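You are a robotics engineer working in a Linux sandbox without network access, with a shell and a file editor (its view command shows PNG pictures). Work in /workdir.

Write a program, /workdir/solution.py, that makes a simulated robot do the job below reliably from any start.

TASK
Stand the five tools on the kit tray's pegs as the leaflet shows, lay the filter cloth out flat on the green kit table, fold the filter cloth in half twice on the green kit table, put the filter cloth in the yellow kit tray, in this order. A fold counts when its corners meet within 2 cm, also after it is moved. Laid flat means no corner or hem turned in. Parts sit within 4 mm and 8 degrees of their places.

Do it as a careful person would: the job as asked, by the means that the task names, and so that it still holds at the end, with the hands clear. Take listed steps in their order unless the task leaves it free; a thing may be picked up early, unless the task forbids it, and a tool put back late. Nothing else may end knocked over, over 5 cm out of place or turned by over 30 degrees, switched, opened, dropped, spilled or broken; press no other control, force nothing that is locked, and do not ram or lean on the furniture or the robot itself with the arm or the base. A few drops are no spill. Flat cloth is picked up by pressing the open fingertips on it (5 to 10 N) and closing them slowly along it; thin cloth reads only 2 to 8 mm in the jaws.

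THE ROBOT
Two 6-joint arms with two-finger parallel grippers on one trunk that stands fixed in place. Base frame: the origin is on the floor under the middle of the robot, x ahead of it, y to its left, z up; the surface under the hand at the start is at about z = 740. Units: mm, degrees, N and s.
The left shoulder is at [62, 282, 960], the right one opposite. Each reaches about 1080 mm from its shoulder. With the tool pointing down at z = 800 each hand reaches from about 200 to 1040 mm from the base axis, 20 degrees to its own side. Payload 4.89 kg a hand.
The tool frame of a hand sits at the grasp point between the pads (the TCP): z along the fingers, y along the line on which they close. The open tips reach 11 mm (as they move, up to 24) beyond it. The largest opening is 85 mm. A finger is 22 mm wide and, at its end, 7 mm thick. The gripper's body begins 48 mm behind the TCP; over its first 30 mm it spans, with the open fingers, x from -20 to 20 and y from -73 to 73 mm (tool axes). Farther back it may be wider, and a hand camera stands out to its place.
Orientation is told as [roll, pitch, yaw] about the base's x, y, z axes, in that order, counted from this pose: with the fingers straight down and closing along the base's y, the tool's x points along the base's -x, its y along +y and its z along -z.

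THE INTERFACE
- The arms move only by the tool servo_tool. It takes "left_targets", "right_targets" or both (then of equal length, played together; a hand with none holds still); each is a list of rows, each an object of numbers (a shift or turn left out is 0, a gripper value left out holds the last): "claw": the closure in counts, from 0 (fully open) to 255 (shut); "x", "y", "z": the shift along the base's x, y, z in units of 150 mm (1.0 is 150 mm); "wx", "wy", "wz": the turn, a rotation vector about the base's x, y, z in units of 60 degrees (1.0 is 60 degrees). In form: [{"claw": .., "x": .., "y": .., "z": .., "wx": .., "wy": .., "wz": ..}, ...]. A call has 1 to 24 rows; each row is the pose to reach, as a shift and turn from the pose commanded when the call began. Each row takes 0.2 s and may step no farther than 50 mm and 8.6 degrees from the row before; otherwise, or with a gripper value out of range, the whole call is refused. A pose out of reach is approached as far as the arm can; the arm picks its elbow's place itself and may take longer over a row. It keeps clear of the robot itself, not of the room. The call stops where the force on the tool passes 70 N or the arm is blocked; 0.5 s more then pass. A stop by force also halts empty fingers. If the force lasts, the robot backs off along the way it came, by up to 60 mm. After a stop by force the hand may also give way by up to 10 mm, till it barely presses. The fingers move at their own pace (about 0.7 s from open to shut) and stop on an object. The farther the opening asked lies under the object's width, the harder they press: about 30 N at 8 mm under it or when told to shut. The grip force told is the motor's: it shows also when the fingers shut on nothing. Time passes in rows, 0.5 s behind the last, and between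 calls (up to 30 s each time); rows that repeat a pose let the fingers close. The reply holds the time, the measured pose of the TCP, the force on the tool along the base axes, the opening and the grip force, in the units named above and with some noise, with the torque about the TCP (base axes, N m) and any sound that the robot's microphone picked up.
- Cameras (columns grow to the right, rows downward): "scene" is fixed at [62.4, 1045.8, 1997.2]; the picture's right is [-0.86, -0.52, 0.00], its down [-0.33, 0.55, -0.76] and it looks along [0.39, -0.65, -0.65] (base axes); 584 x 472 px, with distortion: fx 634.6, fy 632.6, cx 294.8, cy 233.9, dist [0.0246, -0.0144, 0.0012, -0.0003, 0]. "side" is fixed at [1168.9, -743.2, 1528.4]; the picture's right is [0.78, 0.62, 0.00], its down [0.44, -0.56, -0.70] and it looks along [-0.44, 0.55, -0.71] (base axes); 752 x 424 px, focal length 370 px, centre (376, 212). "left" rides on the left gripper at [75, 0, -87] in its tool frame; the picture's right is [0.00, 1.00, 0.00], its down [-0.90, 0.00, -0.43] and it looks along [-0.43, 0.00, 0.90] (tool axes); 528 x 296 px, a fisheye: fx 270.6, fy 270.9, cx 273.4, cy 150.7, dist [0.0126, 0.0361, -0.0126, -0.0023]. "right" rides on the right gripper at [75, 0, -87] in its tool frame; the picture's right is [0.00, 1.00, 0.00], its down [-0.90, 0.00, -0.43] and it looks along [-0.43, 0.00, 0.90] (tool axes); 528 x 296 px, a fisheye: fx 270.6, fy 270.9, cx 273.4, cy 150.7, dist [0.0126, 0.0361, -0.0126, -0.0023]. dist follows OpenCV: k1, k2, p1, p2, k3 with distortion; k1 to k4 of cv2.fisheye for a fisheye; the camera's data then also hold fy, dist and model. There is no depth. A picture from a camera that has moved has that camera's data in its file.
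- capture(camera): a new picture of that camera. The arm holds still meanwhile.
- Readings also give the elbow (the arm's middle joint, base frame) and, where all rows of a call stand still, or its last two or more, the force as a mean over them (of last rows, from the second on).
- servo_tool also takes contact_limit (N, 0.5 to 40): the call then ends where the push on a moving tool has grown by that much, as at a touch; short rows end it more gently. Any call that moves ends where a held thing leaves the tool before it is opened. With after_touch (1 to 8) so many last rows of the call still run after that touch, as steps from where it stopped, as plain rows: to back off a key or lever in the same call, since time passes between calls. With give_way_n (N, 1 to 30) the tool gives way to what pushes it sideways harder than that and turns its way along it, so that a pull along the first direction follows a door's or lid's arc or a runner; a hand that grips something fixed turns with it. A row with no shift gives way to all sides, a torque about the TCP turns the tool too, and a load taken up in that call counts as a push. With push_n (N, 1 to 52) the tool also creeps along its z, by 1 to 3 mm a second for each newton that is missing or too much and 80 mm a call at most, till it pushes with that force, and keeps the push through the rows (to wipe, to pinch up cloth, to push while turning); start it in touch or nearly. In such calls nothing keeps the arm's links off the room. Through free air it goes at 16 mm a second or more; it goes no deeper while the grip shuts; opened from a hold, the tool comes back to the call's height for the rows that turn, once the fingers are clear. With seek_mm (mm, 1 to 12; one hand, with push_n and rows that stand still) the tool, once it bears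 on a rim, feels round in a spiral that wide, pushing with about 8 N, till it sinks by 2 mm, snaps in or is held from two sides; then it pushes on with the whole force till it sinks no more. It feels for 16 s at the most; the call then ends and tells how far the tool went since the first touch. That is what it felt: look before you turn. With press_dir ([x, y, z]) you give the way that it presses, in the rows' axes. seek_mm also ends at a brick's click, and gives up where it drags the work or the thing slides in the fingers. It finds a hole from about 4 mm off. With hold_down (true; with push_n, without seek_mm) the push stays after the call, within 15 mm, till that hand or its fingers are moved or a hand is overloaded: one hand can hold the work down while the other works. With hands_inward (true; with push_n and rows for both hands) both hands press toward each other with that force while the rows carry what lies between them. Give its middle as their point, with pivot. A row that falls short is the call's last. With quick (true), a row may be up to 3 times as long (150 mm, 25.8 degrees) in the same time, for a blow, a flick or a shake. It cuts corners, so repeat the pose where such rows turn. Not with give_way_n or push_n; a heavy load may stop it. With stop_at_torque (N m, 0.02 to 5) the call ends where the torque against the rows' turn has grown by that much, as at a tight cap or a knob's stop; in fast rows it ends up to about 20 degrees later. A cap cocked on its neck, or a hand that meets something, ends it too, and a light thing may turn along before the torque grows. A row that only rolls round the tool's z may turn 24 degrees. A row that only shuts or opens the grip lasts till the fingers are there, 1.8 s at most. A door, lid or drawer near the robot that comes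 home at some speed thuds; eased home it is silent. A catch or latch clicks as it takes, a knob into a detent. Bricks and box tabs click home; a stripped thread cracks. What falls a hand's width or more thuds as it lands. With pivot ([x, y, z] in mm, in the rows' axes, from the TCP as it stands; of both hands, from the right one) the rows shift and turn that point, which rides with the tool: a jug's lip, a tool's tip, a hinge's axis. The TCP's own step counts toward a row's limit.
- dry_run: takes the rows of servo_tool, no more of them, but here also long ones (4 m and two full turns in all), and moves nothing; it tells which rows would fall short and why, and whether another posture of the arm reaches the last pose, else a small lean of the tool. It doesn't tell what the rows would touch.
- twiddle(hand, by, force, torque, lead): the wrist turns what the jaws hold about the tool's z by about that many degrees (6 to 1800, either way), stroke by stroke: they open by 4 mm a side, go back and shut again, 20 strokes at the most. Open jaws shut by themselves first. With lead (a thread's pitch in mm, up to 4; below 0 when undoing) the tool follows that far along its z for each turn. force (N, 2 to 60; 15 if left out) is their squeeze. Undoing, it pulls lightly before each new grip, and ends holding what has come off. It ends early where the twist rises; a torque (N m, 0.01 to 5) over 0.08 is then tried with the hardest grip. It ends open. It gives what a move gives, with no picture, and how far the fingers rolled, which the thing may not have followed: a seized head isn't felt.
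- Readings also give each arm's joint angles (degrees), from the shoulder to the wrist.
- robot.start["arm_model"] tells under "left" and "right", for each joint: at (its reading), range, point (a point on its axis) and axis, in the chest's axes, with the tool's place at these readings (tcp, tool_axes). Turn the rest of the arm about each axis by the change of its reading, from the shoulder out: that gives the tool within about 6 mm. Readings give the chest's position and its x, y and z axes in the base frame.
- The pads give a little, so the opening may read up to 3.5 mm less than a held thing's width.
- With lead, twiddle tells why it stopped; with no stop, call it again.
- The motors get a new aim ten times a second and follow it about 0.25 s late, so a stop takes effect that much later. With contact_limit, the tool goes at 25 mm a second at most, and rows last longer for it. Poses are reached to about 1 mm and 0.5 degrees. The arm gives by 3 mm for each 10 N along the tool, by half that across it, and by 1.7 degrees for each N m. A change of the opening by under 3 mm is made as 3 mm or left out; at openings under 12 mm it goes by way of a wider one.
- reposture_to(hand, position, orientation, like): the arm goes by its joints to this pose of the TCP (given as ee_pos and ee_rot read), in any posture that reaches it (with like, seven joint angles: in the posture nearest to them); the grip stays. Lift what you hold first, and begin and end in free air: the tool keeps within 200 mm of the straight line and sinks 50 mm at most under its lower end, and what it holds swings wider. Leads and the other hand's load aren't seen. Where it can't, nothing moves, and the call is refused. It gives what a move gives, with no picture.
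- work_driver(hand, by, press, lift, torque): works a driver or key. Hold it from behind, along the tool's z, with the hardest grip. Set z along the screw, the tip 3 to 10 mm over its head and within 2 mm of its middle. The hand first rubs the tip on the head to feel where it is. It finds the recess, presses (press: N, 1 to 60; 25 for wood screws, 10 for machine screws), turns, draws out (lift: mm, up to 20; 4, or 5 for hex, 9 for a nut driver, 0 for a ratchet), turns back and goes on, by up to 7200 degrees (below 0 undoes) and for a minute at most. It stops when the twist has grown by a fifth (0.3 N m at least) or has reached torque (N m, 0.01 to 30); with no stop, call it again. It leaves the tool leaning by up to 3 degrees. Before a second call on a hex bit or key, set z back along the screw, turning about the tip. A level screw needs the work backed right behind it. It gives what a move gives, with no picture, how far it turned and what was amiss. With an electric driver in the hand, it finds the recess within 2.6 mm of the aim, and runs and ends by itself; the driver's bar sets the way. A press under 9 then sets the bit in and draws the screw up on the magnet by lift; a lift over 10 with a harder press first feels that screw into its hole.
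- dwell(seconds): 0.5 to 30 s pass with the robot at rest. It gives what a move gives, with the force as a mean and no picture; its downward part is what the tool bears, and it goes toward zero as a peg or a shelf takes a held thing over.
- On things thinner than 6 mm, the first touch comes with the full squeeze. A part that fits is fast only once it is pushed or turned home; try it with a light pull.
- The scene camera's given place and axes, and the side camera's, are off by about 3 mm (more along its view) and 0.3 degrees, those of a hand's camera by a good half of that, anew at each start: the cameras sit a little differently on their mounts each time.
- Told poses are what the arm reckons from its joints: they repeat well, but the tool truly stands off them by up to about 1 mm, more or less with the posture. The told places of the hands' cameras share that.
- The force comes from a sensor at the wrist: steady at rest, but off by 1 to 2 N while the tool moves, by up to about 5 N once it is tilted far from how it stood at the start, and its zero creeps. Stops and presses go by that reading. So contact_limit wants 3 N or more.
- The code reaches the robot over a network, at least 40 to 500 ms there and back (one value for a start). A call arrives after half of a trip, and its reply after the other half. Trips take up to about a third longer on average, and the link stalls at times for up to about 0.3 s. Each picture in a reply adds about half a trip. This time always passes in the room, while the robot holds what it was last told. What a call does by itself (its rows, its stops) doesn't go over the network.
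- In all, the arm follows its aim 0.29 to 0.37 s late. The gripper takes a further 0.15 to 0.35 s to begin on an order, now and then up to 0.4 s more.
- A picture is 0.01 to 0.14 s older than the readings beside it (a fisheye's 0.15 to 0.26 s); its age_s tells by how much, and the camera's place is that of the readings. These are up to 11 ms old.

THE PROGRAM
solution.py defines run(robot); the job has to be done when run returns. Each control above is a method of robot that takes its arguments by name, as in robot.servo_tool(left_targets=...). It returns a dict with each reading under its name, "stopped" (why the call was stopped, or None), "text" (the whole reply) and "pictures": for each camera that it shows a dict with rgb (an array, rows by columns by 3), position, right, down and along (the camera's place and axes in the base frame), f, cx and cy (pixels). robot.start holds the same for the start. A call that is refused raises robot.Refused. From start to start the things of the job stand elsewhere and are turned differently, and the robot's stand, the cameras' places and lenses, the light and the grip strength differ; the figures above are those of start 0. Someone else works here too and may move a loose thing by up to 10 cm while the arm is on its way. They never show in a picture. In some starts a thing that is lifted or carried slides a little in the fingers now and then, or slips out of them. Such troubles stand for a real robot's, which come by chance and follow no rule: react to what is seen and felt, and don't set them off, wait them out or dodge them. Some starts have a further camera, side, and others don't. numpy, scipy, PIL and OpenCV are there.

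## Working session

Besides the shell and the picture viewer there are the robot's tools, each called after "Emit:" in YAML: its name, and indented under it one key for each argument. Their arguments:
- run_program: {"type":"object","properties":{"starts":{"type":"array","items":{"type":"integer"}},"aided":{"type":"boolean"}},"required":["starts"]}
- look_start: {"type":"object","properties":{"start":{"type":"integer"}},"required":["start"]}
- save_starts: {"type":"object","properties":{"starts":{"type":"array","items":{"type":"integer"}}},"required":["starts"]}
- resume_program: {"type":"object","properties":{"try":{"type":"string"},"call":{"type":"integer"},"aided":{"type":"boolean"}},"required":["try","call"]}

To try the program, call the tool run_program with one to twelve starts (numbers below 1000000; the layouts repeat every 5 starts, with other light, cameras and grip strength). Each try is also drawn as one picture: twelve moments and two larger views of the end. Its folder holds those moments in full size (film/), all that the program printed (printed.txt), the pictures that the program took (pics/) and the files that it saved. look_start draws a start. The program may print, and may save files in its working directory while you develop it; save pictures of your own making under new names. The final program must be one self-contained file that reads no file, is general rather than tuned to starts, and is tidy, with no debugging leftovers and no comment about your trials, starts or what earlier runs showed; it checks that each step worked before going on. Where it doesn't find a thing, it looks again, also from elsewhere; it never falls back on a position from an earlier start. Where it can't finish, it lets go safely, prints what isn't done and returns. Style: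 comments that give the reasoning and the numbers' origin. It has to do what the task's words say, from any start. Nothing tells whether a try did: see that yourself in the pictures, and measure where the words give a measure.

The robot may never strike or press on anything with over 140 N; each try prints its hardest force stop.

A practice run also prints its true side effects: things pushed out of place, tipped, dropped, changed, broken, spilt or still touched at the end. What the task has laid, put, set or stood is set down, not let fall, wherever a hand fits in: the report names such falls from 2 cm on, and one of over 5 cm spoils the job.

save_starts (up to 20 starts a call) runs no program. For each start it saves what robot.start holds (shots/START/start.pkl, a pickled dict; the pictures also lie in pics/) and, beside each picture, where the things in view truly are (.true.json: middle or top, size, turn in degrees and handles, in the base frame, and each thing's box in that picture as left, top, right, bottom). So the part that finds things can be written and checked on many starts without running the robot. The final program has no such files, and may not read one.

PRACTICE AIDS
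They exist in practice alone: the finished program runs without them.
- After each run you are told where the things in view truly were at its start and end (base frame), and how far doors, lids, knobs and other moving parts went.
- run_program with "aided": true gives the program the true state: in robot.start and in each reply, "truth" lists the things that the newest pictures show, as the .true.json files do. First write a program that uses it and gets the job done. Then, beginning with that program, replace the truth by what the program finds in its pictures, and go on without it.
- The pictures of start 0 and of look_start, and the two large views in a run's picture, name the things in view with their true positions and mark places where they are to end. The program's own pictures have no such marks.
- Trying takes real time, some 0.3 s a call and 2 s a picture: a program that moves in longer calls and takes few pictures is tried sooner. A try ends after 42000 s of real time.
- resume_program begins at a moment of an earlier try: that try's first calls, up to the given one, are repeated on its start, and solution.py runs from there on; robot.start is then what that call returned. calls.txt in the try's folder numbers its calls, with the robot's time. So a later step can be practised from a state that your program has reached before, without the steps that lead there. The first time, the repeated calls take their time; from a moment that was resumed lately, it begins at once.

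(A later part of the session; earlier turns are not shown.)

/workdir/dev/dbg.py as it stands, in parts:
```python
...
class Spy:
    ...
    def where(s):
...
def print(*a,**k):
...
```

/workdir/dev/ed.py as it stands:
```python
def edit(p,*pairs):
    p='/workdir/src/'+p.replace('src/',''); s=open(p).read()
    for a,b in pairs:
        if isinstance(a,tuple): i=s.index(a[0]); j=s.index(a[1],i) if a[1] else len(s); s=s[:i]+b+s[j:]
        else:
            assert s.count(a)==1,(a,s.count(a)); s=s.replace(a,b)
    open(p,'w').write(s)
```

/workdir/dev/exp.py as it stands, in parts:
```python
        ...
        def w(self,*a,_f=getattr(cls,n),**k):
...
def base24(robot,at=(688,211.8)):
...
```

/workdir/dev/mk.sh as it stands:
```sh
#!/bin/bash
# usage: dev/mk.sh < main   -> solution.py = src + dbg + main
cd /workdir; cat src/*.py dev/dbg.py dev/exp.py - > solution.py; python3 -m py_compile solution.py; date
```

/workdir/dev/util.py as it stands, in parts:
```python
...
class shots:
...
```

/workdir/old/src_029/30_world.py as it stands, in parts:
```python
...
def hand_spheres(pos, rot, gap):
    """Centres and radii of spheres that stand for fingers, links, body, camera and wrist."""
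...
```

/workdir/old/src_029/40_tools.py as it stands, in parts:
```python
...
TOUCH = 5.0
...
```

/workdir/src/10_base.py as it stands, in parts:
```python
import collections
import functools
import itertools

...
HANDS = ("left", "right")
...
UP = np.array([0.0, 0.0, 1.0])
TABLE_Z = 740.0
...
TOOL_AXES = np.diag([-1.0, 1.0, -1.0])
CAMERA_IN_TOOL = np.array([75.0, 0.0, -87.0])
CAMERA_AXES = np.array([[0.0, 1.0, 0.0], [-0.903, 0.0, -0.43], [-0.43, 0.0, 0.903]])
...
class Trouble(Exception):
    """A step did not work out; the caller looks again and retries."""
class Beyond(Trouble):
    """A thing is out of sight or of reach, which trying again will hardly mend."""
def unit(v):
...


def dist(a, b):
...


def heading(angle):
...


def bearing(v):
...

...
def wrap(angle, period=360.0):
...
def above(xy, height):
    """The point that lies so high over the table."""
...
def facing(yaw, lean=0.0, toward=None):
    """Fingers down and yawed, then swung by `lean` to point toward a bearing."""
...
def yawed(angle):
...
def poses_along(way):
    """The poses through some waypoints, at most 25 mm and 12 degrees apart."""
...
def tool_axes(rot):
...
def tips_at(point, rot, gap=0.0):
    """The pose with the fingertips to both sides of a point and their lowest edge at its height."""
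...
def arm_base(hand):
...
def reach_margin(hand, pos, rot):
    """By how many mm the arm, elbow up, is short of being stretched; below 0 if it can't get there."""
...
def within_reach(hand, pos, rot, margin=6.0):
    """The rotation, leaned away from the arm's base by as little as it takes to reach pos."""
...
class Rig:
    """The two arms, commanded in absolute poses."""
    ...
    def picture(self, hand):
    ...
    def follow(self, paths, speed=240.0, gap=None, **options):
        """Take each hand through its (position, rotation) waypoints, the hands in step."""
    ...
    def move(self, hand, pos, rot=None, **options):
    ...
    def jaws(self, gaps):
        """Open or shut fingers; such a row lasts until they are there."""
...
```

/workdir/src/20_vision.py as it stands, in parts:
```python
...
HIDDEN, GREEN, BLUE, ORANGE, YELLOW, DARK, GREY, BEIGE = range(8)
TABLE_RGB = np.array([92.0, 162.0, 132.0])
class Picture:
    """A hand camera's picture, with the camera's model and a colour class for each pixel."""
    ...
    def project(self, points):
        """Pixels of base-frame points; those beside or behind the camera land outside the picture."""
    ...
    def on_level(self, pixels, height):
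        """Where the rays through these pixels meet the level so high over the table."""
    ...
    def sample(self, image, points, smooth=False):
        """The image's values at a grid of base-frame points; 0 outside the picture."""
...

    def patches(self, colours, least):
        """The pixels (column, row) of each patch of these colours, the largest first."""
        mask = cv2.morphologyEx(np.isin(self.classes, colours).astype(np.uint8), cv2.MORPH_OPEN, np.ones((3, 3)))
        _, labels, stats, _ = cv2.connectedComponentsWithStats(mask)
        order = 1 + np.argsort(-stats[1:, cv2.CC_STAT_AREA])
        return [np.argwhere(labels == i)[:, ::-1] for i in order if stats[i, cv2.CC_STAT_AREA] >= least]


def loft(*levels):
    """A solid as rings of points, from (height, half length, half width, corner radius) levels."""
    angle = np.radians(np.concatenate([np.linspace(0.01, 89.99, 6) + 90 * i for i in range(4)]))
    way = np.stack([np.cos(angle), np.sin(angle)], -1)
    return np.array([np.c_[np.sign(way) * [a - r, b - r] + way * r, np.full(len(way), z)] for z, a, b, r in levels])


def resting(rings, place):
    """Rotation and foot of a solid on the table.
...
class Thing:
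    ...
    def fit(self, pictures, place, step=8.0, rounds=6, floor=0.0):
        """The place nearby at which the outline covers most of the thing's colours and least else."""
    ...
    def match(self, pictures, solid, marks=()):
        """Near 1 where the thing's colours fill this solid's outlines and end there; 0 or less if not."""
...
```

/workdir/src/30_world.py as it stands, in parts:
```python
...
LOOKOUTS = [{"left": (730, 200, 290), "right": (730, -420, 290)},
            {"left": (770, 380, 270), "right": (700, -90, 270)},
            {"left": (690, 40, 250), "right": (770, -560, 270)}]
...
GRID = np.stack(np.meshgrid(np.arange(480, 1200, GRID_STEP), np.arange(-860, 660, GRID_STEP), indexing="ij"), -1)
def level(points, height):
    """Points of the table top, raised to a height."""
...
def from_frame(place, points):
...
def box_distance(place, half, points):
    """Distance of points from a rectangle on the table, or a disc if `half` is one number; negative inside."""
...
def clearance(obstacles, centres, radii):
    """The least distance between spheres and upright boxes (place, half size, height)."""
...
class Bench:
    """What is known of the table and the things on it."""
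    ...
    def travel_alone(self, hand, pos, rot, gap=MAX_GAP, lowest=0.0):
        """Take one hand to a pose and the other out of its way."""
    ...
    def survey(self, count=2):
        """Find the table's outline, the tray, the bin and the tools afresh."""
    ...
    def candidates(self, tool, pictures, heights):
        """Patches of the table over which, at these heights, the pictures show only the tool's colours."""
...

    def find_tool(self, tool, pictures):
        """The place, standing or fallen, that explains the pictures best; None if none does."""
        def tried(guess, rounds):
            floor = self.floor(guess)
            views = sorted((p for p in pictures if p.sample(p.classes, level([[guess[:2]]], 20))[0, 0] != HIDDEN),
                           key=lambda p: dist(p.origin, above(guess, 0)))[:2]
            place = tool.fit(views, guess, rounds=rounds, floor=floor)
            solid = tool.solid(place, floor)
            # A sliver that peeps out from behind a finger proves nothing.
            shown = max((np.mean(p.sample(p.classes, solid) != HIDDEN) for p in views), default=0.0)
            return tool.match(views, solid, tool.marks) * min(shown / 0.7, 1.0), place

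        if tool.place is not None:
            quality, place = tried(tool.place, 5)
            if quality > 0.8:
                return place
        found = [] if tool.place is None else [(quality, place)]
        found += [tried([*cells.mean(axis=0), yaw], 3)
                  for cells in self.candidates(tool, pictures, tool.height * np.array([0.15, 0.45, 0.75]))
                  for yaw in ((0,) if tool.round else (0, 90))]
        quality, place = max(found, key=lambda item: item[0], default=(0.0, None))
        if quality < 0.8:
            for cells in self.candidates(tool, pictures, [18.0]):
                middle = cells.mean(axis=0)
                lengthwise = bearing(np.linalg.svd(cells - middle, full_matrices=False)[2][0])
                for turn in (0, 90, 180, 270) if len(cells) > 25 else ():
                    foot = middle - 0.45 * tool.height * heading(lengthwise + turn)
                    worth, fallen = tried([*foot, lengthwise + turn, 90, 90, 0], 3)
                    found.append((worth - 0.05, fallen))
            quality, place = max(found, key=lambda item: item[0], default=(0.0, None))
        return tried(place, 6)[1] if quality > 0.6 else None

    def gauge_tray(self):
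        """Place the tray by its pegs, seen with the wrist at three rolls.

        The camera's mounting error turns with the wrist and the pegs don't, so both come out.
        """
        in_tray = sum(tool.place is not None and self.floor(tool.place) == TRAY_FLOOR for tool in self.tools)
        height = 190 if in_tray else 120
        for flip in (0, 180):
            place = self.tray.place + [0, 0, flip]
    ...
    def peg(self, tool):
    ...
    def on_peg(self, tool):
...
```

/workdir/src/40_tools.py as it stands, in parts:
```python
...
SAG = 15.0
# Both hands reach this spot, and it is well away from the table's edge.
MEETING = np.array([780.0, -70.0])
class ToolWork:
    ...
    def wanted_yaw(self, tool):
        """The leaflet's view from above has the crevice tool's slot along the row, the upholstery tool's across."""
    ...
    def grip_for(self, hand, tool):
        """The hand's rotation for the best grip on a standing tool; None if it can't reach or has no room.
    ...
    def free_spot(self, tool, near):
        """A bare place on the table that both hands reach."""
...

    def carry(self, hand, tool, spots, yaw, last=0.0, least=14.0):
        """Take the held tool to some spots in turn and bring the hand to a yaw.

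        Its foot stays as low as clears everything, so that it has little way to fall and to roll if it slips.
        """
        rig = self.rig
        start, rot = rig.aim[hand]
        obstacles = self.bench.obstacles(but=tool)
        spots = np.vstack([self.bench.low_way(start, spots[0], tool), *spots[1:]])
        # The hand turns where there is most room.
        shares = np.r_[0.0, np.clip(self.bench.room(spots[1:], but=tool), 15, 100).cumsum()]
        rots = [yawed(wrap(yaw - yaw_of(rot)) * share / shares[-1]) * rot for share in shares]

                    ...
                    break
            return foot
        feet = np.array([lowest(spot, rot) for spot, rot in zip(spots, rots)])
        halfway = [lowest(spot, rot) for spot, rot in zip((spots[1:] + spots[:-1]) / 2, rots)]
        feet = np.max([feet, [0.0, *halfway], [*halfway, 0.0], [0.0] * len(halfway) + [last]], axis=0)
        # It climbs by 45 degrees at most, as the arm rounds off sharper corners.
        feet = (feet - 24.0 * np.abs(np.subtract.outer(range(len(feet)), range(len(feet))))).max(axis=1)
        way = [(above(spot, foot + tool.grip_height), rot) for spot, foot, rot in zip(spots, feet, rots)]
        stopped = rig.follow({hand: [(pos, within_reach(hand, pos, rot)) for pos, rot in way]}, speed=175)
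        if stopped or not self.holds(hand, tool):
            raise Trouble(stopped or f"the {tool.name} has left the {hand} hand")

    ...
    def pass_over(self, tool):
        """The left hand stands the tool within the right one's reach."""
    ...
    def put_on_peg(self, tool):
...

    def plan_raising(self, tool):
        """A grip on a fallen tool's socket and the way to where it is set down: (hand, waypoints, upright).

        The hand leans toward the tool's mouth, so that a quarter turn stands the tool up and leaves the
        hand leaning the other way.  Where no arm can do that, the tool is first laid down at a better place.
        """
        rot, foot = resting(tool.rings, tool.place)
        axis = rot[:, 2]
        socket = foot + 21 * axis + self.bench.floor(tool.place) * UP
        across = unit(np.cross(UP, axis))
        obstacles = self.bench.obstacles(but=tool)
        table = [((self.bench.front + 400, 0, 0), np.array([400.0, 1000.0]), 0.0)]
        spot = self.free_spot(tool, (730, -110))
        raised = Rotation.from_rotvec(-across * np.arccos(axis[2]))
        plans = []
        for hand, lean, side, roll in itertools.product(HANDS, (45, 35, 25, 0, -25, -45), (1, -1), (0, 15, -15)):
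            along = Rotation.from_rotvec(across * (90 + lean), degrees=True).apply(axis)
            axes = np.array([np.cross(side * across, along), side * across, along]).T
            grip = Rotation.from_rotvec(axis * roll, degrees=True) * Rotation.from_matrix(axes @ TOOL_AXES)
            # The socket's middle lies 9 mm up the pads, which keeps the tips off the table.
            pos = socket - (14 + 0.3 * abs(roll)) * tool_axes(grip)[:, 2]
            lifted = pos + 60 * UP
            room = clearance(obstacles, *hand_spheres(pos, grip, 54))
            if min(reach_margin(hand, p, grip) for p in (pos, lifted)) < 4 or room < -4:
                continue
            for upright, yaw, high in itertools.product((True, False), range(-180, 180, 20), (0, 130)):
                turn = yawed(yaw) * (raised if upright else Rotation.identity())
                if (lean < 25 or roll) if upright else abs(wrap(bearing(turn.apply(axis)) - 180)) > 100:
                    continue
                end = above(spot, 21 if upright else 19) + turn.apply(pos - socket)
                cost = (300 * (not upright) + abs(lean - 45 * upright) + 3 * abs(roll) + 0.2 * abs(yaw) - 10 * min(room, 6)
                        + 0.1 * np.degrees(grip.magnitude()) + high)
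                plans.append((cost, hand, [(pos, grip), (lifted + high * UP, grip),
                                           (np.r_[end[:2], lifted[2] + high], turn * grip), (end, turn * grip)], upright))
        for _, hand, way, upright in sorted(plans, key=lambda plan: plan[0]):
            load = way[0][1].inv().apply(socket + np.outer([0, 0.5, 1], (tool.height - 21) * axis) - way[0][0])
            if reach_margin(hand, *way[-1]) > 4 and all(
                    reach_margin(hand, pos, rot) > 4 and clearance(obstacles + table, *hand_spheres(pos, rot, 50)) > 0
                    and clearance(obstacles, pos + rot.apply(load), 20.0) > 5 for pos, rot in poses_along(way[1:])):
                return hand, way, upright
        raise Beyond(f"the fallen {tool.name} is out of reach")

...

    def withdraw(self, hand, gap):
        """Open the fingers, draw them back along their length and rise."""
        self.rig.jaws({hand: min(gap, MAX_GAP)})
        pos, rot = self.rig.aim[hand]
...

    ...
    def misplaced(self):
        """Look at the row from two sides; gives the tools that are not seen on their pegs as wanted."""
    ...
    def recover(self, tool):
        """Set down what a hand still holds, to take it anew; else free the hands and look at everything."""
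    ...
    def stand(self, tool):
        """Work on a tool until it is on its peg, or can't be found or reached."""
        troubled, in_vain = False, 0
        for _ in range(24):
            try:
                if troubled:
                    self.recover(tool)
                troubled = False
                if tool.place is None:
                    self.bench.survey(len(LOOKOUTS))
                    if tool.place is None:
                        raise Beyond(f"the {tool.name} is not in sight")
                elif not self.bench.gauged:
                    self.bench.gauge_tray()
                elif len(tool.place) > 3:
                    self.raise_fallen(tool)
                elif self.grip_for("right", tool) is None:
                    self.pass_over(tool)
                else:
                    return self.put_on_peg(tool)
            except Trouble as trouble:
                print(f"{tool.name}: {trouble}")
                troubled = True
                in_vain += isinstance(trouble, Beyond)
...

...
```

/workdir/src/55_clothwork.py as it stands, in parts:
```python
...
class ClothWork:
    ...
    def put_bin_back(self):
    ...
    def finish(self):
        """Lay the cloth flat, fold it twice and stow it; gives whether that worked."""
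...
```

```bash
cd /workdir/dev; python3 - <<'E'
from ed import edit
edit('10_base.py',('import collections\n','import collections\nimport copy\n'))
edit('20_vision.py',
(('    def patches(self, colours, least):','\n\ndef loft('),'''    def without(self, solid, colours):
        """A copy in which a solid counts as hiding what is behind it, except where these colours show."""
        outline = cv2.convexHull(np.round(self.project(solid).reshape(-1, 2)).astype(np.int32))
        covered = cv2.dilate(cv2.fillConvexPoly(np.zeros_like(self.classes), outline, 1), np.ones((5, 5))) > 0
        other = copy.copy(self)
        other.classes = np.where(covered & ~np.isin(self.classes, colours), HIDDEN, self.classes).astype(np.uint8)
        return other
'''))
edit('30_world.py',
(('    def find_tool(self, tool, pictures):','    def gauge_tray'),'''    def find_tool(self, tool, pictures):
        """The place, standing or fallen, that explains the pictures best; None if none does."""
        for other in self.tools:
            if other is not tool and other.place is not None:
                solid, colours = other.solid(other.place, self.floor(other.place)), {GREEN, *tool.colours} - {*other.colours}
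                pictures = [picture.without(solid, list(colours)) for picture in pictures]

        def tried(guess, rounds):
            floor = self.floor(guess)
            views = sorted((p for p in pictures if p.sample(p.classes, level([[guess[:2]]], 20))[0, 0] != HIDDEN),
                           key=lambda p: dist(p.origin, above(guess, 0)))[:3]
            place = tool.fit(views, guess, rounds=rounds, floor=floor)
            solid = tool.solid(place, floor)
            # A sliver that peeps out from behind a finger proves nothing.
            shown = max((np.mean(p.sample(p.classes, solid) != HIDDEN) for p in views), default=0.0)
            print("   try", np.round(guess), np.round(place), round(tool.match(views, solid, tool.marks), 2), round(shown, 2), len(views))  # DBG
            return tool.match(views, solid, tool.marks) * min(shown / 0.7, 1.0), place

        if tool.place is not None:
            quality, place = tried(tool.place, 5)
            if quality > 0.8:
                return place
        found = [] if tool.place is None else [(quality, place)]
        found += [tried([*cells.mean(axis=0), yaw], 3)
                  for cells in self.candidates(tool, pictures, tool.height * np.array([0.15, 0.45, 0.75]))
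                  for yaw in ((0,) if tool.round else (0, 90))]
        quality, place = max(found, key=lambda item: item[0], default=(0.0, None))
        if quality < 0.8:
            for cells in self.candidates(tool, pictures, [18.0]):
                middle = cells.mean(axis=0)
                lengthwise = bearing(np.linalg.svd(cells - middle, full_matrices=False)[2][0])
                for turn in (0, 90, 180, 270) if len(cells) > 25 else ():
                    foot = middle - 0.45 * tool.height * heading(lengthwise + turn)
                    worth, fallen = tried([*foot, lengthwise + turn, 90, 90, 0], 3)
                    found.append((worth - 0.05, fallen))
            quality, place = max(found, key=lambda item: item[0], default=(0.0, None))
        return tried(place, 6)[1] if quality > 0.6 else None

'''))
E
grep -n "\.patches(" ../src/*.py; cat > t1.py <<'E'
from util import *
import time
S=shots(71,24)
b=Bench(None); b.tray.place=np.array([805,-425,0.]); b.bin.place=np.array([1070,120,-14.]); b.top=(GRID[...,0]>603)&(GRID[...,1]>-736)&(GRID[...,1]<536)
for t in b.tools: t.place=np.r_[b.peg(t),90.]
t=b.tools[3]
for up in (None,np.array([746,78,-22.])):
  b.tools[4].place=up
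  for idx in ([20,21,22,23],[24,29],[20,21,22,23,24]):
    t.place=np.array([688,212,0.]); t0=time.time()
    print(up,idx,b.find_tool(t,[S[i] for i in idx]),time.time()-t0)
E
python3 t1.py
```

```text
   try [688. 212.   0.] [698. 236.   0.] 0.0 1.0 3
   try [783.  71.   0.] [781.  89.   0.] 0.73 1.0 3
   try [1162.  274.    0.] [1114.  214.    0.] 0.01 0.67 1
   try [935. 104.   0.] [963.  72.   0.] 0.31 0.9 2
   try [923.  58.   0.] [949.  34.   0.] 0.55 0.63 3
   try [943. 138.   0.] [989. 122.   0.] 0.12 0.92 2
   try [968. 240.   0.] [1016.  238.    0.] 0.53 0.56 1
   try [781. 107. -80.  90.  90.   0.] [779. 107. -76.  92.  90.   1.] 0.72 1.0 3
   try [751.  64.  10.  90.  90.   0.] [763.  76. -26.  83.  90.   0.] 0.0 1.0 3
   try [794.  34. 100.  90.  90.   0.] [794.  32. 100.  91.  90.   0.] 0.57 1.0 3
   try [824.  77. 190.  90.  90.   0.] [804.  85. 198.  96.  90.   0.] 0.0 1.0 3
   try [1127.  267.    2.   90.   90.    0.] [1095.  227.  -22.   98.   90.    0.] 0.01 0.98 1
   try [1166.  232.   92.   90.   90.    0.] [1138.  170.  138.  106.   90.    0.] 0.04 0.98 1
   try [1201.  270.  182.   90.   90.    0.] [1201.  270.  182.   90.   90.    0.] 0.0 0.0 0
   try [1163.  306.  272.   90.   90.    0.] [1163.  306.  272.   90.   90.    0.] 0.0 0.0 0
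   try [781.  89.   0.] [783.  88.   0.] 0.63 1.0 3
None [20, 21, 22, 23] [782.7  87.7   0. ] 0.3985605239868164
   try [688. 212.   0.] [600. 300.   0.] 0.0 0.0 2
   try [928.  95.   0.] [964.  77.   0.] 0.36 0.62 2
   try [780.  49.   0.] [782.  49.   0.] 0.0 1.0 2
   try [774.  97.   0.] [762.  85.   0.] 0.0 1.0 2
   try [791.  87. -86.  90.  90.   0.] [779. 109. -78.  90.  90.   2.] 0.0 1.0 2
   try [757.  48.   4.  90.  90.   0.] [761.  58.  58. 131.  90.   3.] 0.0 1.0 2
   try [796.  13.  94.  90.  90.   0.] [786.  33.  84.  98.  90.   0.] 0.0 1.0 2
   try [831.  52. 184.  90.  90.   0.] [803.  76. 160.  82.  90.   0.] 0.0 1.0 2
   try [925.  60.  76.  90.  90.   0.] [939.  46.  76. 101.  90.   4.] 0.48 0.98 2
   try [970.  87. 166.  90.  90.   0.] [936. 115. 240. 100.  90.  29.] 0.3 0.91 2
   try [943. 132. 256.  90.  90.   0.] [959. 120. 256.  97.  90.   4.] 0.47 0.89 2
   try [898. 105. 346.  90.  90.   0.] [902. 117. 280. 118.  90.  28.] 0.25 0.92 2
None [24, 29] None 0.4420013427734375
   try [688. 212.   0.] [564. 291.   0.] 0.0 0.36 3
   try [783.  74.   0.] [775.  90.   0.] 0.0 1.0 3
   try [1162.  274.    0.] [1114.  214.    0.] 0.01 0.67 1
   try [934. 104.   0.] [964.  78.   0.] 0.34 0.94 3
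   try [944. 141.   0.] [964.  77.   0.] 0.34 0.93 3
   try [926.  56.   0.] [958.  56.   0.] 0.44 0.2 3
   try [968. 240.   0.] [1016.  238.    0.] 0.53 0.56 1
   try [782. 108. -81.  90.  90.   0.] [782. 110. -81.  87.  90.   0.] 0.62 1.0 3
   try [751.  65.   9.  90.  90.   0.] [753.  75.  33. 144.  90.   3.] 0.0 1.0 3
   try [793.  35.  99.  90.  90.   0.] [793.  33.  97.  87.  90.   0.] 0.0 1.0 3
   try [824.  77. 189.  90.  90.   0.] [800.  87. 167.  98.  90.   0.] 0.0 1.0 3
   try [1127.  267.    2.   90.   90.    0.] [1095.  227.  -22.   98.   90.    0.] 0.01 0.98 1
   try [1166.  232.   92.   90.   90.    0.] [1138.  170.  138.  106.   90.    0.] 0.04 0.98 1
   try [1201.  270.  182.   90.   90.    0.] [1201.  270.  182.   90.   90.    0.] 0.0 0.0 0
   try [1163.  306.  272.   90.   90.    0.] [1163.  306.  272.   90.   90.    0.] 0.0 0.0 0
None [20, 21, 22, 23, 24] None 0.5280663967132568
   try [688. 212.   0.] [698. 236.   0.] 0.0 1.0 3
   try [782.  73.   0.] [782.  89.   0.] 0.77 0.96 3
   try [1162.  274.    0.] [1114.  214.    0.] 0.01 0.67 1
   try [935. 104.   0.] [963.  72.   0.] 0.31 0.9 2
   try [923.  58.   0.] [949.  34.   0.] 0.55 0.63 3
   try [943. 138.   0.] [989. 122.   0.] 0.12 0.92 2
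   try [968. 240.   0.] [1016.  238.    0.] 0.53 0.56 1
   try [779. 107. -79.  90.  90.   0.] [777. 105. -73.  93.  90.   0.] 0.99 0.99 2
   try [750.  64.  11.  90.  90.   0.] [750.  64.  11.  90.  90.   0.] 0.0 0.0 0
   try [794.  34. 101.  90.  90.   0.] [794.  32. 101.  90.  90.   0.] 0.72 0.93 3
   try [823.  78. 191.  90.  90.   0.] [805.  78. 175.  99.  90.   0.] 0.55 0.48 3
   try [1127.  267.    2.   90.   90.    0.] [1095.  227.  -22.   98.   90.    0.] 0.01 0.98 1
   try [1166.  232.   92.   90.   90.    0.] [1138.  170.  138.  106.   90.    0.] 0.04 0.98 1
   try [1201.  270.  182.   90.   90.    0.] [1201.  270.  182.   90.   90.    0.] 0.0 0.0 0
   try [1163.  306.  272.   90.   90.    0.] [1163.  306.  272.   90.   90.    0.] 0.0 0.0 0
   try [777. 105. -73.  93.  90.   0.] [777. 106. -74.  92.  90.   1.] 0.98 1.0 2
[746.  78. -22.] [20, 21, 22, 23] [777.2 106.4 -73.8  92.2  90.    1.2] 0.35744619369506836
   try [688. 212.   0.] [600. 300.   0.] 0.0 0.0 2
   try [928.  95.   0.] [964.  77.   0.] 0.36 0.62 2
   try [782.  51.   0.] [766.  67.   0.] 0.0 0.43 2
   try [775.  98.   0.] [761.  86.   0.] 0.61 0.38 1
   try [791.  87. -86.  90.  90.   0.] [791.  87. -86.  90.  90.   0.] 0.0 0.0 0
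   try [757.  48.   4.  90.  90.   0.] [763.  56.  60. 129.  90.   1.] 0.51 0.63 2
   try [796.  13.  94.  90.  90.   0.] [788.  33.  86.  97.  90.   0.] 0.63 0.61 2
   try [831.  52. 184.  90.  90.   0.] [801.  42. 136.  79.  90.   0.] 0.72 0.25 2
   try [925.  60.  76.  90.  90.   0.] [939.  46.  76. 101.  90.   4.] 0.48 0.98 2
   try [970.  87. 166.  90.  90.   0.] [936. 115. 240. 100.  90.  29.] 0.3 0.91 2
   try [943. 132. 256.  90.  90.   0.] [959. 120. 256.  97.  90.   4.] 0.47 0.89 2
   try [898. 105. 346.  90.  90.   0.] [902. 117. 280. 118.  90.  28.] 0.25 0.92 2
[746.  78. -22.] [24, 29] None 0.4171936511993408
   try [688. 212.   0.] [564. 291.   0.] 0.0 0.36 3
   try [782.  73.   0.] [782.  89.   0.] 0.77 0.98 3
   try [1162.  274.    0.] [1114.  214.    0.] 0.01 0.67 1
   try [934. 104.   0.] [964.  78.   0.] 0.34 0.94 3
   try [944. 141.   0.] [964.  77.   0.] 0.34 0.93 3
   try [926.  56.   0.] [958.  56.   0.] 0.44 0.2 3
   try [968. 240.   0.] [1016.  238.    0.] 0.53 0.56 1
   try [780. 108. -80.  90.  90.   0.] [780. 108. -80.  85.  90.   0.] 0.85 0.94 3
   try [750.  65.  10.  90.  90.   0.] [750.  65.  10.  90.  90.   0.] 0.0 0.0 0
   try [793.  36. 100.  90.  90.   0.] [793.  34. 100.  80.  90.   0.] 0.66 0.88 3
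   try [823.  79. 190.  90.  90.   0.] [799.  95. 184.  93.  90.   1.] 0.52 0.6 3
   try [1127.  267.    2.   90.   90.    0.] [1095.  227.  -22.   98.   90.    0.] 0.01 0.98 1
   try [1166.  232.   92.   90.   90.    0.] [1138.  170.  138.  106.   90.    0.] 0.04 0.98 1
   try [1201.  270.  182.   90.   90.    0.] [1201.  270.  182.   90.   90.    0.] 0.0 0.0 0
   try [1163.  306.  272.   90.   90.    0.] [1163.  306.  272.   90.   90.    0.] 0.0 0.0 0
   try [780. 108. -80.  85.  90.   0.] [780. 109. -80.  85.  90.   0.] 0.85 0.94 3
[746.  78. -22.] [20, 21, 22, 23, 24] [780.1 108.6 -79.7  84.8  90.    0. ] 0.4637155532836914
```

```bash
cd /workdir/dev; python3 - <<'E'
from ed import edit
edit('30_world.py',
('''            views = sorted((p for p in pictures if p.sample(p.classes, level([[guess[:2]]], 20))[0, 0] != HIDDEN),
                           key=lambda p: dist(p.origin, above(guess, 0)))[:3]
''','''            views = sorted((p for p in pictures if p.shows(tool.solid(guess, floor)) > 0.3),
                           key=lambda p: dist(p.origin, above(guess, 0)))[:3]
'''),
('shown = max((np.mean(p.sample(p.classes, solid) != HIDDEN) for p in views), default=0.0)','shown = max((picture.shows(solid) for picture in views), default=0.0)'),
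('''            print("   try", np.round(guess), np.round(place), round(tool.match(views, solid, tool.marks), 2), round(shown, 2), len(views))  # DBG
''',''),
('            if quality > 0.8:\n','            if quality > 0.85:\n'),
('        if quality < 0.8:\n','        if quality < 0.88:\n'))
edit('20_vision.py',
('    def without(self, solid, colours):','''    def shows(self, solid):
        """The share of a solid that is in sight."""
        return np.mean(self.sample(self.classes, solid) != HIDDEN)

    def without(self, solid, colours):'''))
edit('40_tools.py',
(('    def plan_raising(self, tool):','    def withdraw('),'''    def plan_raising(self, tool):
        """The hand, its opening and its waypoints from a grip on a fallen tool to where it sets that down.

        The hand leans toward the tool's mouth, so that a quarter turn stands the tool up and leaves the hand
        leaning the other way.  Where no arm can do that, the tool is first laid down at a better place; for that
        it may also be taken near its mouth, if its socket has rolled up against something.
        """
        rot, foot = resting(tool.rings, tool.place)
        axis, floor = rot[:, 2], self.bench.floor(tool.place)
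        across = unit(np.cross(UP, axis))
        obstacles = self.bench.obstacles(but=tool)
        table = [((self.bench.front + 400, 0, 0), np.array([400.0, 1000.0]), 0.0)]
        spot = self.free_spot(tool, (730, -110))
        raised = Rotation.from_rotvec(-across * np.arccos(axis[2]))
        plans = []
        for at, hand, lean, side, roll in itertools.product((SOCKET, 0.55 * tool.height, tool.height - 11), HANDS,
                                                            (45, 35, 25, 0, -25, -45), (1, -1), (0, 15, -15, 30, -30)):
            held = foot + at * axis + floor * UP
            gap = 17 + np.interp(at, tool.rings[:, 0, 2], np.ptp(tool.rings @ (across @ rot), axis=1))
            along = Rotation.from_rotvec(across * (90 + lean), degrees=True).apply(axis)
            axes = np.array([np.cross(side * across, along), side * across, along]).T
            grip = Rotation.from_rotvec(axis * roll, degrees=True) * Rotation.from_matrix(axes @ TOOL_AXES)
            # The tool's axis lies 9 mm up the pads, or as far as the table lets the tips go down.
            pos = held - 14 * tool_axes(grip)[:, 2]
            short = max(tips_at(above(pos, floor + 1), grip, gap / 2)[0][2] - pos[2], 0.0) / -tool_axes(grip)[2, 2]
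            pos -= short * tool_axes(grip)[:, 2]
            lifted = pos + 60 * UP
            room = min(clearance(obstacles, *hand_spheres(p, grip, gap)) for p in (pos, pos + 30 * UP))
            if short > 7 or room < -4 or min(reach_margin(hand, p, grip) for p in (pos, lifted)) < 4:
                continue
            for upright, yaw, high in itertools.product((True, False), range(-180, 180, 20), (0, 130)):
                turn = yawed(yaw) * (raised if upright else Rotation.identity())
                if (lean < 25 or roll or at != SOCKET) if upright else abs(wrap(bearing(axis) + yaw - 180)) > 100:
                    continue
                end = above(spot, SOCKET if upright else held[2] - floor - TABLE_Z) + turn.apply(pos - held)
                cost = (300 * (not upright) + abs(lean - 45 * upright) + 3 * abs(roll) + 0.2 * abs(yaw) - 10 * min(room, 6)
                        + 0.1 * np.degrees(grip.magnitude()) + high + 0.5 * at)
                plans.append((cost, hand, gap, [(pos, grip), (lifted + high * UP, grip),
                                                (np.r_[end[:2], lifted[2] + high], turn * grip), (end, turn * grip)]))
        for _, hand, gap, way in sorted(plans, key=lambda plan: plan[0]):
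            load = way[0][1].inv().apply(foot + floor * UP + np.outer([0.2, 0.55, 0.9], tool.height * axis) - way[0][0])
            if reach_margin(hand, *way[-1]) > 4 and all(
                    reach_margin(hand, pos, rot) > 4 and clearance(obstacles + table, *hand_spheres(pos, rot, gap - 4)) > 0
                    and clearance(obstacles, pos + rot.apply(load), 20.0) > 5 for pos, rot in poses_along([way[1], *way[2:]])):
                return hand, gap, way
        raise Beyond(f"the fallen {tool.name} is out of reach")

    def look_closely(self, tool):
        """Place a tool anew by three views from close by, which tell best whether it stands or lies."""
        middle = from_frame(tool.place, [0.4 * tool.height * (len(tool.place) > 3), 0])
        hand = min(HANDS, key=lambda h: dist(middle, arm_base(h)[:2]))
        views = []
        for aside in ((-20, -80), (70, 0), (-20, 80)):
            pos = above(middle + aside, 180)
            self.bench.travel_alone(hand, pos, within_reach(hand, pos, facing(0)))
            views.append(self.rig.picture(hand))
        tool.place = None
        tool.place = self.bench.find_tool(tool, views)

    def raise_fallen(self, tool):
        rig, bench = self.rig, self.bench
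        hand, gap, (grip, lifted, over, end) = self.plan_raising(tool)
        bench.travel_alone(hand, *lifted, gap=gap)
        rig.move(hand, grip[0] + 32 * UP)
        if rig.move(hand, *grip, contact_limit=TOUCH) and dist(rig.pos(hand), grip[0]) > 6:
            raise Trouble(f"the fingers touched something on the way down to the fallen {tool.name}")
        rig.jaws({hand: 0.0})
        if rig.gap(hand) < 5:
            raise Trouble(f"the fingers missed the fallen {tool.name}")
        stopped = rig.follow({hand: [lifted, over, (end[0] + 18 * UP, end[1])]}, speed=140)
        if stopped:
            raise Trouble(stopped)
        rig.move(hand, end[0] - 12 * UP, speed=25, contact_limit=TOUCH)
        self.withdraw(hand, gap + 6)
        bench.survey(1)

'''),
('''# Both hands reach this spot''','''# A fallen tool is taken by its socket this far from its foot.
SOCKET = 21.0
# Both hands reach this spot'''),
(('        troubled, in_vain = False, 0\n        for _ in range(24):','            except Trouble as trouble:\n                print(f"{tool.name}'),
'''        troubled, in_vain = False, 0
        for _ in range(24):
            try:
                if troubled:
                    self.recover(tool)
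                if tool.place is None:
                    self.bench.survey(len(LOOKOUTS))
                if tool.place is not None and (troubled or len(tool.place) > 3) and not self.bench.on_peg(tool):
                    self.look_closely(tool)
                troubled = False
                if tool.place is None:
                    raise Beyond(f"the {tool.name} is not in sight")
                if not self.bench.gauged:
                    self.bench.gauge_tray()
                if len(tool.place) > 3:
                    self.raise_fallen(tool)
                elif self.grip_for("right", tool) is None:
                    self.pass_over(tool)
                else:
                    return self.put_on_peg(tool)
'''),
('''        Its foot stays as low as clears everything, so that it has little way to fall and to roll if it slips.
''','''        It goes slowly, with its foot as low as clears everything, so that it is left standing if it slips.
'''),
('last=0.0, least=14.0','last=0.0, least=6.0'),
('for pos, rot in way]}, speed=175)','for pos, rot in way]}, speed=70)'),
)
E
cat > m7.py <<'E'
# fallen tools against things: perception + plan, on painted pictures
from mock import *
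import sys,time
COL={'crevice tool':(25,25,28),'blower cone':(230,90,40),'dusting brush':(28,26,25),'stepped adaptor':(20,70,190),'upholstery tool':(115,120,125)}
class M(Mock):
    def capture(s,camera):
        pos,rot=s.p[camera]; A=tool_axes(rot); ax=CAMERA_AXES@A.T
        d=dict(rgb=np.zeros((296,528,3),np.uint8),position=pos+A@CAMERA_IN_TOOL,right=ax[0],down=ax[1],along=ax[2],f=270.,cx=273,cy=150,dist=[0,0,0,0],model='fisheye')
        p=Picture(d,0); px=np.stack(np.meshgrid(np.arange(528),np.arange(296)),-1); xy=p.on_level(px,0); im=d['rgb']; im[:]=(130,120,110); im[(xy[...,0]>603)&(xy[...,1]<536)&(xy[...,1]>-736)]=TABLE_RGB
        for b,pl,c in((s.bench.tray,s.tray,(240,200,40)),(s.bench.bin,s.bin,(20,90,200))):
            for h in (0,b.height/2,b.height): im[box_distance(pl,b.half,p.on_level(px,h))<0]=c
        parts=[]
        for t,pl in s.true:
            R=t.solid(pl,4.*(box_distance(s.tray,s.bench.tray.half,np.array(pl[:2]))<0))
            for i in range(len(R)-1): parts.append((dist(R[i:i+2].mean(axis=(0,1)),p.origin),R[i:i+2],COL[t.name]))
            if t.name in('dusting brush','upholstery tool'):
                top=np.array([R[-1],R[-1]*0.8+R[-2]*0.2]); parts.append((dist(top.mean(axis=(0,1)),p.origin)-8,top,(215,195,170) if 'brush' in t.name else (210,50,45)))
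        for _,R,c in sorted(parts,key=lambda a:-a[0]):
            cv2.fillConvexPoly(im,cv2.convexHull(np.round(p.project(R).reshape(-1,2)).astype(np.int32)),c)
        return {'pictures':{camera:d}}
def lying(t,x,y,yaw,spin):
    tilt=min(np.arange(60,120,0.5),key=lambda a:(lambda R:R[:2].mean(axis=(0,1))[2]*0.6+R[-2:].mean(axis=(0,1))[2]*0.4)(t.solid([0,0,0,a,spin,0])))
    return np.array([x,y,yaw,tilt,spin,0.])
rng=np.random.default_rng(int(sys.argv[1])); res=collections.Counter()
for n in range(int(sys.argv[2])):
    r=M([(0,0),(1,0),(0,1)]); b=r.bench=Bench(Rig(r)); r.tray=np.array([805,-425,0.]); r.bin=np.array([(963,254,10.),(991,160,26.),(932,172,1.)][n%3])
    b.tray.place=r.tray.copy(); b.bin.place=r.bin.copy(); b.gauged=True; w=ToolWork(b); k=int(rng.integers(5)); t=b.tools[k]
    b.front=599.; b.top=(GRID[...,0]>603)&(GRID[...,1]>-736)&(GRID[...,1]<536)
    for i,o in enumerate(b.tools):
        if i<k: o.place=np.r_[b.peg(o),w.wanted_yaw(o)]
        elif i>k:
            while True:
                p=np.r_[rng.uniform(650,800),rng.uniform(60,350),rng.uniform(-110,-60)]
                if b.room(p[:2])>65: o.place=p; break
    while True:
        pl=lying(t,rng.uniform(640,900),rng.uniform(-330,330),rng.uniform(-180,180),90)
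        S=t.solid(pl).reshape(-1,3); S=np.vstack([S,(S[:-24]+S[24:])/2])
        boxes=[(bx.place,bx.half,50) for bx in(b.tray,b.bin)]+[(o.place,18.6,140) for o in b.tools if o.place is not None]
        if 0<clearance(boxes,S,0.)<3 and S[:,0].min()>610: break
    r.true=[(o,o.place.copy()) for o in b.tools if o.place is not None]+[(t,pl)]
    t.place=np.array([700,200,0.]); t0=time.time()
    try:
        b.survey(); s1=t.place
        if t.place is None: b.survey(3)
        if t.place is None: raise Beyond('unseen')
        w.look_closely(t)
        if t.place is None or len(t.place)==3: raise Beyond('misseen')
        err=dist(t.place[:2],pl[:2]); h,g,way=w.plan_raising(t)
        up=abs((way[-1][1]*way[0][1].inv()).apply(resting(t.rings,t.place)[0][:,2])[2])>0.9
        out='ok' if err<8 else 'off'; print(n,t.name,pl[:3].round(),out,round(err),h,round(g),'up' if up else 'lay',round(time.time()-t0))
    except Trouble as e: out=str(e).split()[-1]; print(n,t.name,pl[:3].round(),'FAIL',e,t.place,[o.place[:2].round().tolist() for o in b.tools[k+1:] if o.place is not None])
    res[out]+=1
print(res)
E
nproc; timeout 550 python3 m7.py 0 24 2>&1 | tail -50
```

```text
2
0 upholstery tool [ 878. -287.  121.] ok 1 right 54 up 3
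1 stepped adaptor [683. 125. -52.] ok 0 left 49 lay 4
2 upholstery tool [ 764. -232. -149.] ok 1 right 54 up 3
3 upholstery tool [808. 270. -73.] ok 0 left 54 lay 3
4 dusting brush [ 794.   26. -176.] ok 0 left 54 lay 3
5 dusting brush [728. 110. 144.] ok 0 right 54 lay 3
6 stepped adaptor [875.  61. 146.] ok 0 left 54 lay 4
7 blower cone [870. 262.  97.] ok 0 left 54 up 3
8 crevice tool [ 789. -279.  172.] ok 0 right 54 lay 3
9 upholstery tool [ 805. -226.  -38.] ok 0 right 54 lay 3
10 blower cone [761.  46.  22.] ok 1 left 29 lay 3
11 dusting brush [823. 323.  21.] ok 1 left 69 lay 3
12 crevice tool [884. -27.  74.] ok 2 left 54 up 3
13 dusting brush [ 858.  161. -136.] ok 1 left 54 up 3
14 upholstery tool [852. 319. 133.] ok 0 left 54 up 3
15 dusting brush [835. 178. 100.] ok 0 left 69 lay 4
16 stepped adaptor [ 738. -283.  136.] ok 1 right 54 up 3
17 crevice tool [ 785. -289.  117.] ok 1 right 54 up 3
18 dusting brush [691. 173.  12.] ok 0 left 54 lay 3
19 stepped adaptor [816.  82.  47.] ok 0 left 54 up 3
20 crevice tool [763. 280.  35.] ok 1 left 54 lay 3
21 blower cone [ 678. -204.  -64.] ok 1 right 54 up 3
22 crevice tool [882. 261. 113.] ok 1 left 54 up 3
23 upholstery tool [ 855. -281.  151.] ok 1 left 72 lay 3
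Counter({'ok': 24})
```

```bash
cd /workdir/dev; (timeout 1500 python3 m7.py 1 120 > ../tmp/m7.txt 2>&1 &); ./mk.sh <<'E'
LIMIT=3000; REPEAT=4
def run(robot):
    b,w=base24(robot); b.survey(); print([t.place for t in b.tools])
    for t in b.tools[3:]: w.stand(t)
    print(w.misplaced())
    c=ClothWork(b); print(c.finish()); print(c.put_bin_back())
E
```

```text
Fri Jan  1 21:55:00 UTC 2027
```

Emit:
resume_program:
  try: "071_start24"
  call: 99

```text
start 24: the program crashed; ended at 1323 s after 578 calls; force stops 0; side effects: wk bin was pushed out of place; wk cloth is still touched; picture: runs/074_start24/film.png
truly, at the start (base frame, mm): crevice tool middle [817.0, 353.0, 807.0], turned -112.0 degrees; blower cone middle [734.0, 161.0, 792.0], turned -83.0 degrees; dusting brush middle [802.0, 238.0, 778.0], turned -73.0 degrees; stepped adaptor middle [644.0, 212.0, 781.0], turned -99.0 degrees; upholstery tool middle [746.0, 78.0, 777.0], turned -112.0 degrees; filter cloth middle [935.0, 259.0, 762.0], its own corners [[880.0, 209.0, 741.0], [946.0, 144.0, 741.0], [991.0, 259.0, 791.0], [870.0, 377.0, 748.0]], 20% lying open; green kit table top [965.0, -100.0, 740.0], turned -90.0 degrees; yellow kit tray top [762.0, -425.0, 744.0], turned -90.0 degrees; kit tray middle [805.0, -425.0, 755.0], turned -90.0 degrees
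truly, at the end (base frame, mm): crevice tool middle [915.0, -327.0, 811.0], turned -87.0 degrees; blower cone middle [917.0, -371.0, 796.0], turned -50.0 degrees; dusting brush middle [919.0, -425.0, 782.0], turned -49.0 degrees; stepped adaptor middle [793.0, -286.0, 758.0], turned 114.0 degrees; upholstery tool middle [923.0, -525.0, 781.0], turned -87.0 degrees; filter cloth middle [751.0, -42.0, 749.0], its own corners [[872.0, -36.0, 747.0], [729.0, -131.0, 756.0], [696.0, 89.0, 766.0], [666.0, 79.0, 741.0]], 42% lying open; green kit table top [965.0, -100.0, 740.0], turned -90.0 degrees; yellow kit tray top [764.0, -433.0, 744.0], turned -88.0 degrees; kit tray middle [806.0, -431.0, 755.0], turned -88.0 degrees; tool kit leaflet middle [1181.0, -348.0, 873.0], turned -109.0 degrees; cloth bin middle [958.0, 391.0, 762.0], turned -90.0 degrees
Traceback (most recent call last):
  File "solution.py", line 2345, in run
    c=ClothWork(b); print(c.finish()); print(c.put_bin_back())
                          ~~~~~~~~^^
  File "solution.py", line 2191, in finish
    self.recover()
    ~~~~~~~~~~~~^^
  File "solution.py", line 2154, in recover
    hands.release(hand)
    ~~~~~~~~~~~~~^^^^^^
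  File "solution.py", line 1663, in release
    self.rig.jaws({hand: 55.0 for hand in hands})
    ~~~~~~~~~~~~~^^^^^^^^^^^^^^^^^^^^^^^^^^^^^^^^
  File "solution.py", line 288, in jaws
    self.play({hand: [(*self.aim[hand], gap)] for hand, gap in gaps.items()})
    ~~~~~~~~~^^^^^^^^^^^^^^^^^^^^^^^^^^^^^^^^^^^^^^^^^^^^^^^^^^^^^^^^^^^^^^^^
  File "solution.py", line 233, in play
    self.state = self.robot.servo_tool(**targets, **options)
                 ~~~~~~~~~~~~~~~~~~~~~^^^^^^^^^^^^^^^^^^^^^^
  File "solution.py", line 2254, in servo_tool
    if time.time()-T0>LIMIT: raise SystemError('dev time limit')
                             ^^^^^^^^^^^^^^^^^^^^^^^^^^^^^^^^^^^
SystemError: dev time limit
```

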